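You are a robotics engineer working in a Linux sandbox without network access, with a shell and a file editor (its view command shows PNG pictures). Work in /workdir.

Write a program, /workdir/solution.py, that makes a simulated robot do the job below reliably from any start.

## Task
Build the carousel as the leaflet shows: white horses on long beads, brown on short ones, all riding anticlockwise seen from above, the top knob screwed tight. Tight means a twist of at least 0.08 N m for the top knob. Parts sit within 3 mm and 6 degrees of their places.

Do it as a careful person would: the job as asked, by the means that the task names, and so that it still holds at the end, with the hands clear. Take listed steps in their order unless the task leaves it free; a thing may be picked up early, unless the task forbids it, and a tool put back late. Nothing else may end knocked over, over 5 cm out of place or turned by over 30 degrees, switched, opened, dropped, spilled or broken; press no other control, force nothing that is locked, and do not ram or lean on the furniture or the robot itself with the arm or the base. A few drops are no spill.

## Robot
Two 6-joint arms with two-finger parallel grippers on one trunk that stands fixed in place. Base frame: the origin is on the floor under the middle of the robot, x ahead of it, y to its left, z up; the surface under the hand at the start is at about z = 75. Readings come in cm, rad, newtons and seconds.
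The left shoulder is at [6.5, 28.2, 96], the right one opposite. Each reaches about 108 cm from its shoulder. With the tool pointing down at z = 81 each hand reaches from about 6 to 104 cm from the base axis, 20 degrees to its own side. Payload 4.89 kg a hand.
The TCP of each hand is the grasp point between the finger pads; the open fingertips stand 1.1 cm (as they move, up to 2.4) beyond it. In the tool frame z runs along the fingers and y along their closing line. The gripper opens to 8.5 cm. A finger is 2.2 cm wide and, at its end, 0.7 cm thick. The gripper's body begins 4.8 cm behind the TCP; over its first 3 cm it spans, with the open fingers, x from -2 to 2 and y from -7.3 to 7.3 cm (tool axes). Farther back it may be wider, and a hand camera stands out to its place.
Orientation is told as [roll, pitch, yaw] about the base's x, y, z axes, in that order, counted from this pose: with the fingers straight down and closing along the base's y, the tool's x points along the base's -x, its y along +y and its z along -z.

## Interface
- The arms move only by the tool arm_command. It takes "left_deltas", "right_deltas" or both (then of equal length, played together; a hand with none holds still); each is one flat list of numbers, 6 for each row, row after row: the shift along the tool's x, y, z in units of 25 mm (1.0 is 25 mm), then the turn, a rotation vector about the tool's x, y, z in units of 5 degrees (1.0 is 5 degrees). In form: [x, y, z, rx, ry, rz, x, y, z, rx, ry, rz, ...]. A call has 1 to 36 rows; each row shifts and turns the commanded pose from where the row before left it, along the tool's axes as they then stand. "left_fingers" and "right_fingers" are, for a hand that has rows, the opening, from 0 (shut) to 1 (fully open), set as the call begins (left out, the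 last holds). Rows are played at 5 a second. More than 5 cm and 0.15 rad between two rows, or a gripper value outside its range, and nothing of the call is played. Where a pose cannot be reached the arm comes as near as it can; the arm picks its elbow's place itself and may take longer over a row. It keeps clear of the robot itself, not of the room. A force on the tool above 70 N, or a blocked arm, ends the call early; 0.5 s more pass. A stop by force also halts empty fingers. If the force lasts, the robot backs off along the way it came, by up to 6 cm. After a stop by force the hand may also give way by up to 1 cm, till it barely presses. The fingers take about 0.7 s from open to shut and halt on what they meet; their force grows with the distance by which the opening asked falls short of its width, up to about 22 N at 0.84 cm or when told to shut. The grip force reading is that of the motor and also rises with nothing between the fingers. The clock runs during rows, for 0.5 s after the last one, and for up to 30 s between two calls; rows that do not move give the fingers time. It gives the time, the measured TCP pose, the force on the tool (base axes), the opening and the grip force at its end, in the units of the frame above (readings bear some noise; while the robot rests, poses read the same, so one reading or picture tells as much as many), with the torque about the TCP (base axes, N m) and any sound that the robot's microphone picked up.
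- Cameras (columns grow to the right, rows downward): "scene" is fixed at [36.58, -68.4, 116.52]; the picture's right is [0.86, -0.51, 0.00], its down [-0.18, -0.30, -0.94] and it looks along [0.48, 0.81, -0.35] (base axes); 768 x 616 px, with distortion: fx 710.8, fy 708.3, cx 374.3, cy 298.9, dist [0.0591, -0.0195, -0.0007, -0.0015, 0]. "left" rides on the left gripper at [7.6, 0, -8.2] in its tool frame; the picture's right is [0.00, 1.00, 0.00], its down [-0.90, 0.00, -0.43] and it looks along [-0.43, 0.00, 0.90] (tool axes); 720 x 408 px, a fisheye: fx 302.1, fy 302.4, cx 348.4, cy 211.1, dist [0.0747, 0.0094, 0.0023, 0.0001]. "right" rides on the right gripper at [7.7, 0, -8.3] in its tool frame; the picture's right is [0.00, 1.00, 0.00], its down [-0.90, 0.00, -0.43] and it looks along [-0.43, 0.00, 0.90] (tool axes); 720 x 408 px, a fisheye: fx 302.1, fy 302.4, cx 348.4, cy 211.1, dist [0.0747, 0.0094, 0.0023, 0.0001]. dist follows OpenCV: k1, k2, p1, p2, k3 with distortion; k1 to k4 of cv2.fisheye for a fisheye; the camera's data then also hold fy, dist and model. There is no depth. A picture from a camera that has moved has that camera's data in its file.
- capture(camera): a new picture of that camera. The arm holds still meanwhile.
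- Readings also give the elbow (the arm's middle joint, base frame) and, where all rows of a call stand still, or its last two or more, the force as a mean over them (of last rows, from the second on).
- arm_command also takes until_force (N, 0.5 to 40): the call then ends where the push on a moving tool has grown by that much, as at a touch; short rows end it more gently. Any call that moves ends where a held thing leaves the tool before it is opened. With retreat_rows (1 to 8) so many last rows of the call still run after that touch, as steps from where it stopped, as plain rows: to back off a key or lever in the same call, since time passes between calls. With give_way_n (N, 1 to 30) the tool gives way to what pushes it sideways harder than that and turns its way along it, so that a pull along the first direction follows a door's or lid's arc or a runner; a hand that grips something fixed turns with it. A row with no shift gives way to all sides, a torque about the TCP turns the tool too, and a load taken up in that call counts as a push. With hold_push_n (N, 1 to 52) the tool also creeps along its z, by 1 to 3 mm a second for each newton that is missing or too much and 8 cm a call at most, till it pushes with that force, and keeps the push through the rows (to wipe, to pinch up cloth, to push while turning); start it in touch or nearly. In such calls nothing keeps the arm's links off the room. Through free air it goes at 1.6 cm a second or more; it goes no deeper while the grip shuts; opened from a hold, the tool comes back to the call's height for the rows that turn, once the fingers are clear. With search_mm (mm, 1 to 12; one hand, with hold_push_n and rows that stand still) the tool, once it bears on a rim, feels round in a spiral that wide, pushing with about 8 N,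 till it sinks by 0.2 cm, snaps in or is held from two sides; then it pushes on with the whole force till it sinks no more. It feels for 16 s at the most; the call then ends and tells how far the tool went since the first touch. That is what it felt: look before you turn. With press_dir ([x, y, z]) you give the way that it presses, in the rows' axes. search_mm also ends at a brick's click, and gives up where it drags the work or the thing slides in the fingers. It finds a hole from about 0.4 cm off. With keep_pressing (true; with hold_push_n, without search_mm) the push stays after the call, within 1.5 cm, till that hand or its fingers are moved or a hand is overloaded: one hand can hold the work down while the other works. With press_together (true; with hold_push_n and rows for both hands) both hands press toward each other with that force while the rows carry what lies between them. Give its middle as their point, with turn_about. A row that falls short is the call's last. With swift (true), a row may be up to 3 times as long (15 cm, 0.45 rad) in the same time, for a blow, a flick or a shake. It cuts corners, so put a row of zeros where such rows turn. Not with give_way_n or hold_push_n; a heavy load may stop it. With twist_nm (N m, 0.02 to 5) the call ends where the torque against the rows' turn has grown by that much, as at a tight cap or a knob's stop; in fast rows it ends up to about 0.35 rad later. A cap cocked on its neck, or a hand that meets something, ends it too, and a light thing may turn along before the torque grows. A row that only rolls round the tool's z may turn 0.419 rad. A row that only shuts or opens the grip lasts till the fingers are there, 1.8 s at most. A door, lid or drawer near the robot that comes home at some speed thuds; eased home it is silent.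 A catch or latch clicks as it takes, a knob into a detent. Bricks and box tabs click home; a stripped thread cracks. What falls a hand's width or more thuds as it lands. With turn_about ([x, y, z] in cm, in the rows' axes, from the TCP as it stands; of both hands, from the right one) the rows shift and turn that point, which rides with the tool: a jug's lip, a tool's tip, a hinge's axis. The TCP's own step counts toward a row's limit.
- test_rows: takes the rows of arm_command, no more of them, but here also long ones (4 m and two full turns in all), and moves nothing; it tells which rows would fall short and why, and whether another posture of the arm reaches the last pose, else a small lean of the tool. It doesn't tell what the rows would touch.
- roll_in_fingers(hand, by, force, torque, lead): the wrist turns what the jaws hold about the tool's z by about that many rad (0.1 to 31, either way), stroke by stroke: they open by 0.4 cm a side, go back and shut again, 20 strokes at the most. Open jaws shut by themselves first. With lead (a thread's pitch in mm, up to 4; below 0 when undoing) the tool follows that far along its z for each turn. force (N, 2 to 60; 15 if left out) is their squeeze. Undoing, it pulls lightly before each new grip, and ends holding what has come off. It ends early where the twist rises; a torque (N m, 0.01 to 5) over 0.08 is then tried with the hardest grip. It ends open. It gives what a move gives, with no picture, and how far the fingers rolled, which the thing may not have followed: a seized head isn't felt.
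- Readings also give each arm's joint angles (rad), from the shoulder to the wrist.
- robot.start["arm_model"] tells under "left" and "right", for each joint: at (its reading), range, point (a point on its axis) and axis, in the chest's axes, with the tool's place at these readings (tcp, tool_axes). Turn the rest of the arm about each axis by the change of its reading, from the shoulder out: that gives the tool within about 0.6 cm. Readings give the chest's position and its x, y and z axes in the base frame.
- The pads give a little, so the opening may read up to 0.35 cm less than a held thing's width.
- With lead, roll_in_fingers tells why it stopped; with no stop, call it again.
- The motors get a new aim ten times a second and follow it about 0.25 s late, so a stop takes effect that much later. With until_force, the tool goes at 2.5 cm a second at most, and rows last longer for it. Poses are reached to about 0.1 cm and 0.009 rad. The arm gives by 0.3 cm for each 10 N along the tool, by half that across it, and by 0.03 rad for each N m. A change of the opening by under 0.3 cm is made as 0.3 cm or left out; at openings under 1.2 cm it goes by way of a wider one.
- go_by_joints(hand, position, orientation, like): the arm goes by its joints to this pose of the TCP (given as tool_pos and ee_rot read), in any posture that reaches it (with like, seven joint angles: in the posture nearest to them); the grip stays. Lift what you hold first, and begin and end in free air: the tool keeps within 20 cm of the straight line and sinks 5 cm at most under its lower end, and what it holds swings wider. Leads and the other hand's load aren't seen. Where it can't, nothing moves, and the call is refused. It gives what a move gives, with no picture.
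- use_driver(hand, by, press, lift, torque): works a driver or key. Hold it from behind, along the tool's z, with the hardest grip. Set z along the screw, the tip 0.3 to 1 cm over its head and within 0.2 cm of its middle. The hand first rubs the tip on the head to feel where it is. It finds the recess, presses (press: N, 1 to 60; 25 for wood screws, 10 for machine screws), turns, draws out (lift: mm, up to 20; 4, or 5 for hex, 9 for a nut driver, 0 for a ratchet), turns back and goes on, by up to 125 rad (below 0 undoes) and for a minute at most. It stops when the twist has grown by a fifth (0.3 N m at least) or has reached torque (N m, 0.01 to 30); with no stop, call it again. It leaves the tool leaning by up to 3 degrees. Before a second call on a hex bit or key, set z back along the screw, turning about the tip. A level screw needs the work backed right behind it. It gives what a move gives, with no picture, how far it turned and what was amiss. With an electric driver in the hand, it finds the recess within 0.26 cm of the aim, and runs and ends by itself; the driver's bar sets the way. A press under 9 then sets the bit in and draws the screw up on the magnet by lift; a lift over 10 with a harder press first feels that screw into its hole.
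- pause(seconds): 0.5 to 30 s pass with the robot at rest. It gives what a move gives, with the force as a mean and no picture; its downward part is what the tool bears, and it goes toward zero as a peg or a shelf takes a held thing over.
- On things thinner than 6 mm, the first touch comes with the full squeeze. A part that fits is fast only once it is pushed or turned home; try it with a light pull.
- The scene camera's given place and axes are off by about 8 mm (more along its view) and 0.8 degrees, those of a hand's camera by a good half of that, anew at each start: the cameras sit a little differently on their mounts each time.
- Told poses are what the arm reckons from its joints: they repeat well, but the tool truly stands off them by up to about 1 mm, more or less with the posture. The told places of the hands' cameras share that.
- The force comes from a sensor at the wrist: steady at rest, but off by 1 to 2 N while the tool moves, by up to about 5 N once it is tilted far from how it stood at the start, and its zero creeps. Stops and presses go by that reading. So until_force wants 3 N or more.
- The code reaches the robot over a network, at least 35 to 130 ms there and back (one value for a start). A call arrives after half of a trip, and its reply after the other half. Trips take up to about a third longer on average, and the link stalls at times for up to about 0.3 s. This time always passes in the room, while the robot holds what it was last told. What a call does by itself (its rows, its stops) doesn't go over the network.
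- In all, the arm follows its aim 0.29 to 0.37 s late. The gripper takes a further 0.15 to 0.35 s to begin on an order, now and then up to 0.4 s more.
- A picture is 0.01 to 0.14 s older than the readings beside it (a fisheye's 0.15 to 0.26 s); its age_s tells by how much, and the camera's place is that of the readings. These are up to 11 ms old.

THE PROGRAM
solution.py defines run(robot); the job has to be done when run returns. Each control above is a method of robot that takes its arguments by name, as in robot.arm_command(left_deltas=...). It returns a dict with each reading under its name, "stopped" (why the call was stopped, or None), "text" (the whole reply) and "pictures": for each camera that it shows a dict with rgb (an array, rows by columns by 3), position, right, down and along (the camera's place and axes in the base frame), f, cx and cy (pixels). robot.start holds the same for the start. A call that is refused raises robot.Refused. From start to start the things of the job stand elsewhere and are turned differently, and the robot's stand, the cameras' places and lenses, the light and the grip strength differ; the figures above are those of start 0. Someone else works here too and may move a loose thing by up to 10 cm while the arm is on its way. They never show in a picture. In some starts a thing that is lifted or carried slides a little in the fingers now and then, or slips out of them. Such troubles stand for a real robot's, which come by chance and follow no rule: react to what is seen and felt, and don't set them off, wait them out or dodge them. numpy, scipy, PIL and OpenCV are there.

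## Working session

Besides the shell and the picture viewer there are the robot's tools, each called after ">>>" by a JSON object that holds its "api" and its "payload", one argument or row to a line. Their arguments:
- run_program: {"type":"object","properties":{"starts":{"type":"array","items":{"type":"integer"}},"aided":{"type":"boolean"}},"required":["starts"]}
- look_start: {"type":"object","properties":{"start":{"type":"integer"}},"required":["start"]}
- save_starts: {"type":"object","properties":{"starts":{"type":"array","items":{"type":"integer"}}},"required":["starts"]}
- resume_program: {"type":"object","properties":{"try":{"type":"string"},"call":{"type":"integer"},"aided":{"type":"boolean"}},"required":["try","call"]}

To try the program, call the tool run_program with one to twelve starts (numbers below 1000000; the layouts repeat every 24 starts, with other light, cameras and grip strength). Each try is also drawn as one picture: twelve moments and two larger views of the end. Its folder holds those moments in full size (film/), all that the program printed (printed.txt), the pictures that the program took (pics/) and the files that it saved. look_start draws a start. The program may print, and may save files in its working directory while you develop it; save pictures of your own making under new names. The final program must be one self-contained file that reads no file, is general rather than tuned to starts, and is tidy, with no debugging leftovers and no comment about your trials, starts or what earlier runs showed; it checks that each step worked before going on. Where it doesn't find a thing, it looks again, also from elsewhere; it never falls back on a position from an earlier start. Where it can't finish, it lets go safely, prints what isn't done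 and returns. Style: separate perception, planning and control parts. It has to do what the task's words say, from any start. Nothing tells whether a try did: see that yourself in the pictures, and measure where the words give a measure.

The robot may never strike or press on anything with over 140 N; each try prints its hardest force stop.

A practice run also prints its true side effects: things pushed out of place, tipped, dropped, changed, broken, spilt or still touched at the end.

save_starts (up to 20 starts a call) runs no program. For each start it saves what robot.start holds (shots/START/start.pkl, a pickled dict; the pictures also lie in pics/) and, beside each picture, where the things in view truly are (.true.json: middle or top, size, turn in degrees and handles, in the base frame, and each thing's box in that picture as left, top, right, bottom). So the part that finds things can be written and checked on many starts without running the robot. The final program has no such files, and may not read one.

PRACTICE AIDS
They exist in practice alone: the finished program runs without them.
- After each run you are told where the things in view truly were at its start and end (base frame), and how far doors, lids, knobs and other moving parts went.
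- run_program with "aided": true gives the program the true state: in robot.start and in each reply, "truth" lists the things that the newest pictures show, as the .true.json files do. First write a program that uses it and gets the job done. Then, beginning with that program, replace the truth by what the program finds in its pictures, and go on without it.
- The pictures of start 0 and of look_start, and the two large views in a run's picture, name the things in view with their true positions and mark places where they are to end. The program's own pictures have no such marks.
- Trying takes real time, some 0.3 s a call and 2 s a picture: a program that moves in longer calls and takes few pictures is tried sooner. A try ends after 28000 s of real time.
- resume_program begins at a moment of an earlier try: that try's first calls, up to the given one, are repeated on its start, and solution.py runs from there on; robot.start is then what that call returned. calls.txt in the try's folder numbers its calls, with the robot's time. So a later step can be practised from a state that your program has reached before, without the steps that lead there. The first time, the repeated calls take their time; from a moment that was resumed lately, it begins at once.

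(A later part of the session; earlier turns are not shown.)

```bash
cd /workdir; md5sum solution.py runs/028_start323/solution.py runs/026_start306/solution.py; for d in runs/028_*; do echo "$d: $(ls $d/pics | grep png | sed 's/.png//; s/_left/L/; s/_right/R/; s/_scene/S/' | sort -n | tr '\n' ' ')"; done; python - <<'E'
import cv2,glob,numpy as np
ims=[]
for d in sorted(glob.glob('/workdir/runs/028_*')):
    f=sorted(glob.glob(d+'/film/11_*'))[0]
    im=cv2.imread(f)
    hsv=cv2.cvtColor(im,cv2.COLOR_BGR2HSV)
    m=((hsv[...,0]>18)&(hsv[...,0]<30)&(hsv[...,1]>190)&(hsv[...,2]>110)).astype(np.uint8)
    m=cv2.morphologyEx(m,cv2.MORPH_CLOSE,np.ones((5,5),np.uint8))
    n,l,st,c=cv2.connectedComponentsWithStats(m)
    k=1+np.argmax(st[1:,4]); x,y=c[k].astype(int)
    p=cv2.copyMakeBorder(im,150,150,150,150,cv2.BORDER_CONSTANT)
    cr=p[y+150-125:y+150+30,x+150-60:x+150+60]
    cr=cv2.resize(cr,None,fx=3,fy=3,interpolation=cv2.INTER_CUBIC)
    cv2.putText(cr,d[-3:],(5,20),0,.7,(0,255,255),2); ims.append(cr)
cv2.imwrite('/workdir/v/ends2.png',np.hstack(ims))
E
grep -n -i "open(\|pickle\|truth\|np.load\|imwrite\|imread\|trial\|debug" solution.py; grep -n "0\.08\|TIGHT" solution.py
```

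```text
87bd09caa005e1a717e648f58548a2db  solution.py
87bd09caa005e1a717e648f58548a2db  runs/028_start323/solution.py
87bd09caa005e1a717e648f58548a2db  runs/026_start306/solution.py
runs/028_start320: 000L 000R 000S 006L 009L 013L 016L 020L 025R 029R 033R 036R 040R 045R 052R 057R 067L 075L 091L 095L 103L 115L 119L 128L 141L 146R 156R 165R 176R 179R 192L 199L 213L 219R 231L 238L 251L 257R 264R 275R 278R 286R 298R 304L 318R 325R 338R 343L 354L 361L 375L 381R 390R 402R 407L 414L 427L 430L 442R 449R 462R 465R 472R 475R 484L 495R 503R 512R 517L 522R 526L 531R 535R 547L 551R 555L 560R 564R 571R 574R 583R 587R 595R 605R 608R 
runs/028_start321: 000L 000R 000S 006L 009L 013L 016L 020L 025R 029R 033R 036R 040R 045R 052R 056R 066L 075L 091L 095L 103L 116L 121R 130R 143R 146R 159L 167L 176L 182R 195L 203L 216L 222R 234L 242L 259L 262L 270L 282L 288R 297R 309R 315L 327R 334R 347R 352L 363R 371R 381R 384R 392R 402R 406L 414L 424L 427L 437L 446L 458L 461L 472R 482R 491R 497L 501R 505L 510R 515R 527L 531R 535L 541R 544R 552R 561R 564R 573R 583R 586R 
runs/028_start322: 000L 000R 000S 006L 009L 013L 016L 020L 025R 029R 033R 036R 040R 045L 052L 056L 065L 074L 090L 095L 103L 117L 122L 131L 141L 146R 156R 166R 175R 179R 191L 200L 219L 225R 237L 244L 257L 263R 270R 284R 287R 295R 309R 315L 326R 334R 345R 350L 361R 369R 379R 383R 391R 404R 408L 417L 427L 431R 438R 441R 449L 460R 471R 484R 487R 493R 496R 504L 515R 523R 537R 540R 544R 548L 552R 555R 567R 571R 575L 579R 584R 591R 603R 606R 614R 621R 624R 
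runs/028_start323: 000L 000R 000S 006L 009L 013L 016L 020L 025R 029R 033R 036R 040R 045L 052L 056L 065L 073L 097L 102L 111L 139L 144L 152L 165L 169R 179R 190R 202R 206R 218L 227L 236L 242R 254L 261L 271L 276R 284R 297R 300R 307R 319R 324L 335R 344R 359R 365L 380R 387R 396R 401R 408R 417R 423L 431L 444L 447L 453L 456L 463L 473L 480L 492L 497R 503R 506R 514L 526R 533R 546R 551L 555R 559L 565R 569R 580L 584R 589L 594R 597R 604R 616R 621R 629R 639R 642R 
625:        trials = values[::len(values) // 200 + 1]
626:        near = (np.abs(trials[:, None] - values[None, ::4]) < (0.25, 0.05, 0.05)).all(2)
627:        greyness = np.exp(-np.maximum(0, -0.25 - trials[:, 2]) * 5 - np.maximum(0, -0.1 - trials[:, 1]) * 20)
804:        trials = 1.2 * RANDOM.normal(size=(900, 6)) * np.abs(levers).any(0)
806:        shifts = np.vstack([start, trials[np.argsort(-scores(trials, blur, sample))[:12]]])
825:    trial, shift = Thing(thing.kind, thing.pose), np.zeros(6)
828:        traces = [t for t in (trace(view, trial, others, pivot, spread, wide) for view in views) if t]
833:        trial.pose = pivot @ motion @ inverse(pivot) @ thing.pose
840:    return Fit(trial.pose, hits @ counts / (counts.sum() + 2), counts.sum())
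1014:    trials = [Thing(thing.kind, pose) for pose in poses]
1015:    result = best_fit((fit(trial, [view], others, frame(thing.middle), spread) for trial in trials), good=0.7)
1048:        other = best_fit((fit(trial, [view], [], pivot, SLID) for trial in slid), good=0.75)
1053:        other = best_fit((fit(trial, [view], [], pivot, SWUNG) for trial in swung), good=0.65)
1113:    trials = [Thing(DECK, pose) for pose in turned(deck.pose, world.centre, turns)]
1115:    fits = [fit(trial, views, others, deck.pose, spread) for trial in trials]
1279:    """Grasps of any make for a part in an awkward place, found by trial and refinement."""
1280:    def tips_of(trials):
1281:        lean = about(UP, trials[:, 0]) @ about((1, 0, 0), trials[:, 2])
1282:        return frame(thing.middle + trials[:, 3:], lean @ tool_rotation(0.0, trials[:, 1]))
1285:    trials = RANDOM.normal(size=(30000, 6)) * scale * (9, 1, 1, 1, 1, 1)
1287:        tips = tips_of(trials)
1299:        best = trials[kept[elite]]
1300:        trials = np.concatenate([best] + [best + blur * scale * RANDOM.normal(size=best.shape) for _ in range(15)])
377:POLE = Kind("pole", [tube("gold", 0, 0.4, 0, 10.6, 0.08)], count=4, reversible=True,
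851:ON_GROUND = np.array([0.3, 0.3, 0.02, 0.005, 0.005, 0.08])
1043:    steady = np.array([0.15, 0.08 if kind.round else 0.2, 0.15, turn, turn, turn])
1055:    return inverse(view.tool) @ result.pose if result.support > TRUSTED - 0.08 else None
1085:    return apply(result.pose, [POLE.height * UP])[0] if result.support > TRUSTED - 0.08 else None
1103:    if result.support < TRUSTED - 0.08 or result.pose[2, 3] > thing.pose[2, 3] + 0.35:
1111:    views, spread = best_views(views, deck), np.array([0.2, 0.2, 0.02, 0.003, 0.003, 0.08])
1266:        touching = spanned & (outward > outward.max(1, keepdims=True) - 0.08)
1286:    for blur in (0.25, 0.18, 0.12, 0.08, 0.05, 0.03, 0.0):
1932:            hand.trim(tool, within=0.08)
2033:KNOB_GRIP, KNOB_OPENING, KNOB_TRAVEL, KNOB_STEP, TIGHT = 2.9, 4.3, 0.65, 0.3, 0.095
2143:                measure_deck(self.world, view, doubt=0.08)
2246:        hand.trim(upright, within=0.08)
2313:        return twist > 1.5 * TIGHT or twist > 0.7 * TIGHT and self.holding_twist(hand, tool, 5.0) > TIGHT
2329:                resists = stopped or len(readings) > 0 and torque > np.median(readings) + 0.08
```

View /workdir/v/ends2.png

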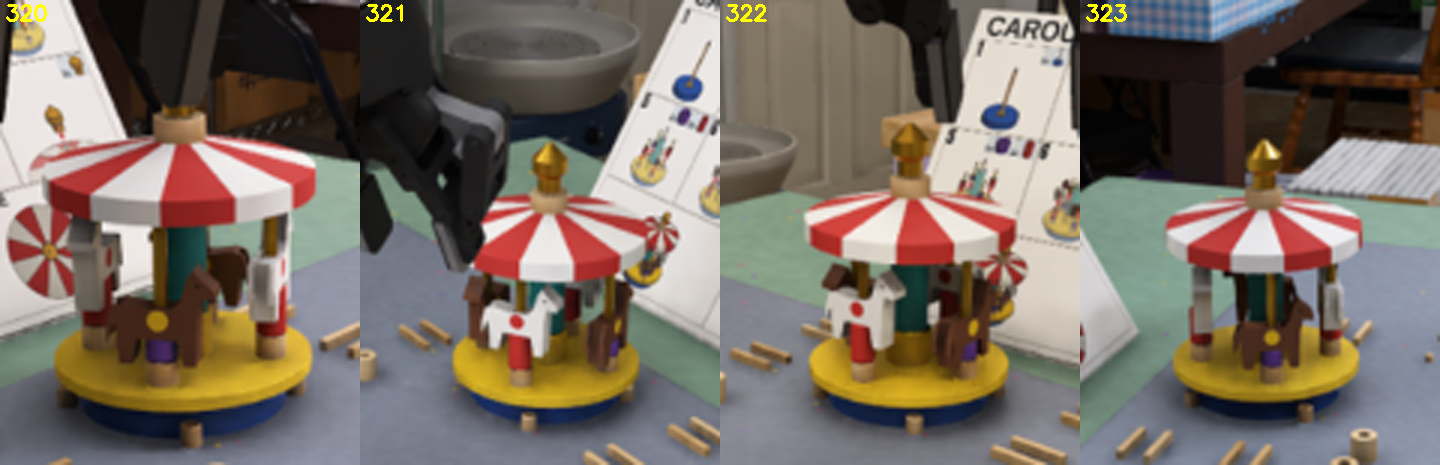

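View /workdir/runs/028_start320/film.png

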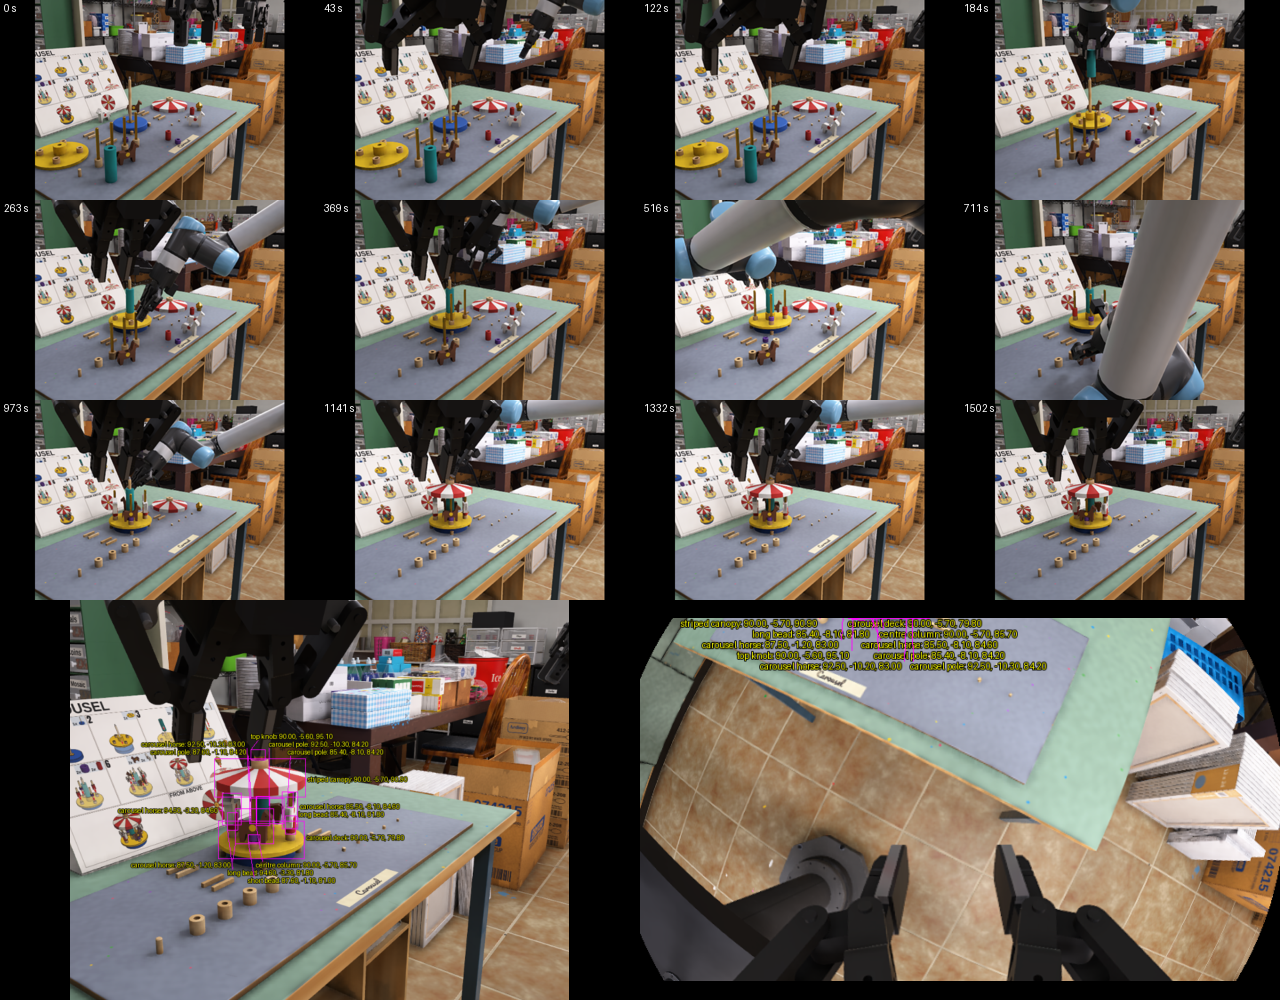

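```bash
cd /workdir; tail -8 runs/028_start320/calls.txt; grep -n "def park\|def withdraw\|def retire\|PARK\|def run" solution.py; sed -n '/^def run/,$p' solution.py
```

```text
807 1489.9 s pause
808 1490.9 s pause
809 1491.9 s pause
810 1493.0 s pause
811 1494.0 s pause
812 1495.1 s arm_command
813 1496.4 s arm_command
814 1502.4 s arm_command
1395:ASIDE, PARKED = ((58, 34, 108), 170, 0), ((53, 39, 108), -28, 28)
1855:        hand.follow(swinging(hand.side, hand.aim, station(hand.side, *PARKED)))
1907:    def park(self, hand):
1908:        goal = station(hand.side, *PARKED)
2359:def run(robot):
def run(robot):
    builder = Builder(robot)
    steps = builder.steps()
    try:
        while steps:
            steps[0][1]()
            steps.pop(0)
        print("The carousel is built and its knob is tight.")
    except Exception as trouble:
        print(f"Stopped: {trouble}. Not done: {', '.join(name for name, _ in steps)}.")
    with contextlib.suppress(Trouble, robot.Refused):
        builder.stand_clear()
```

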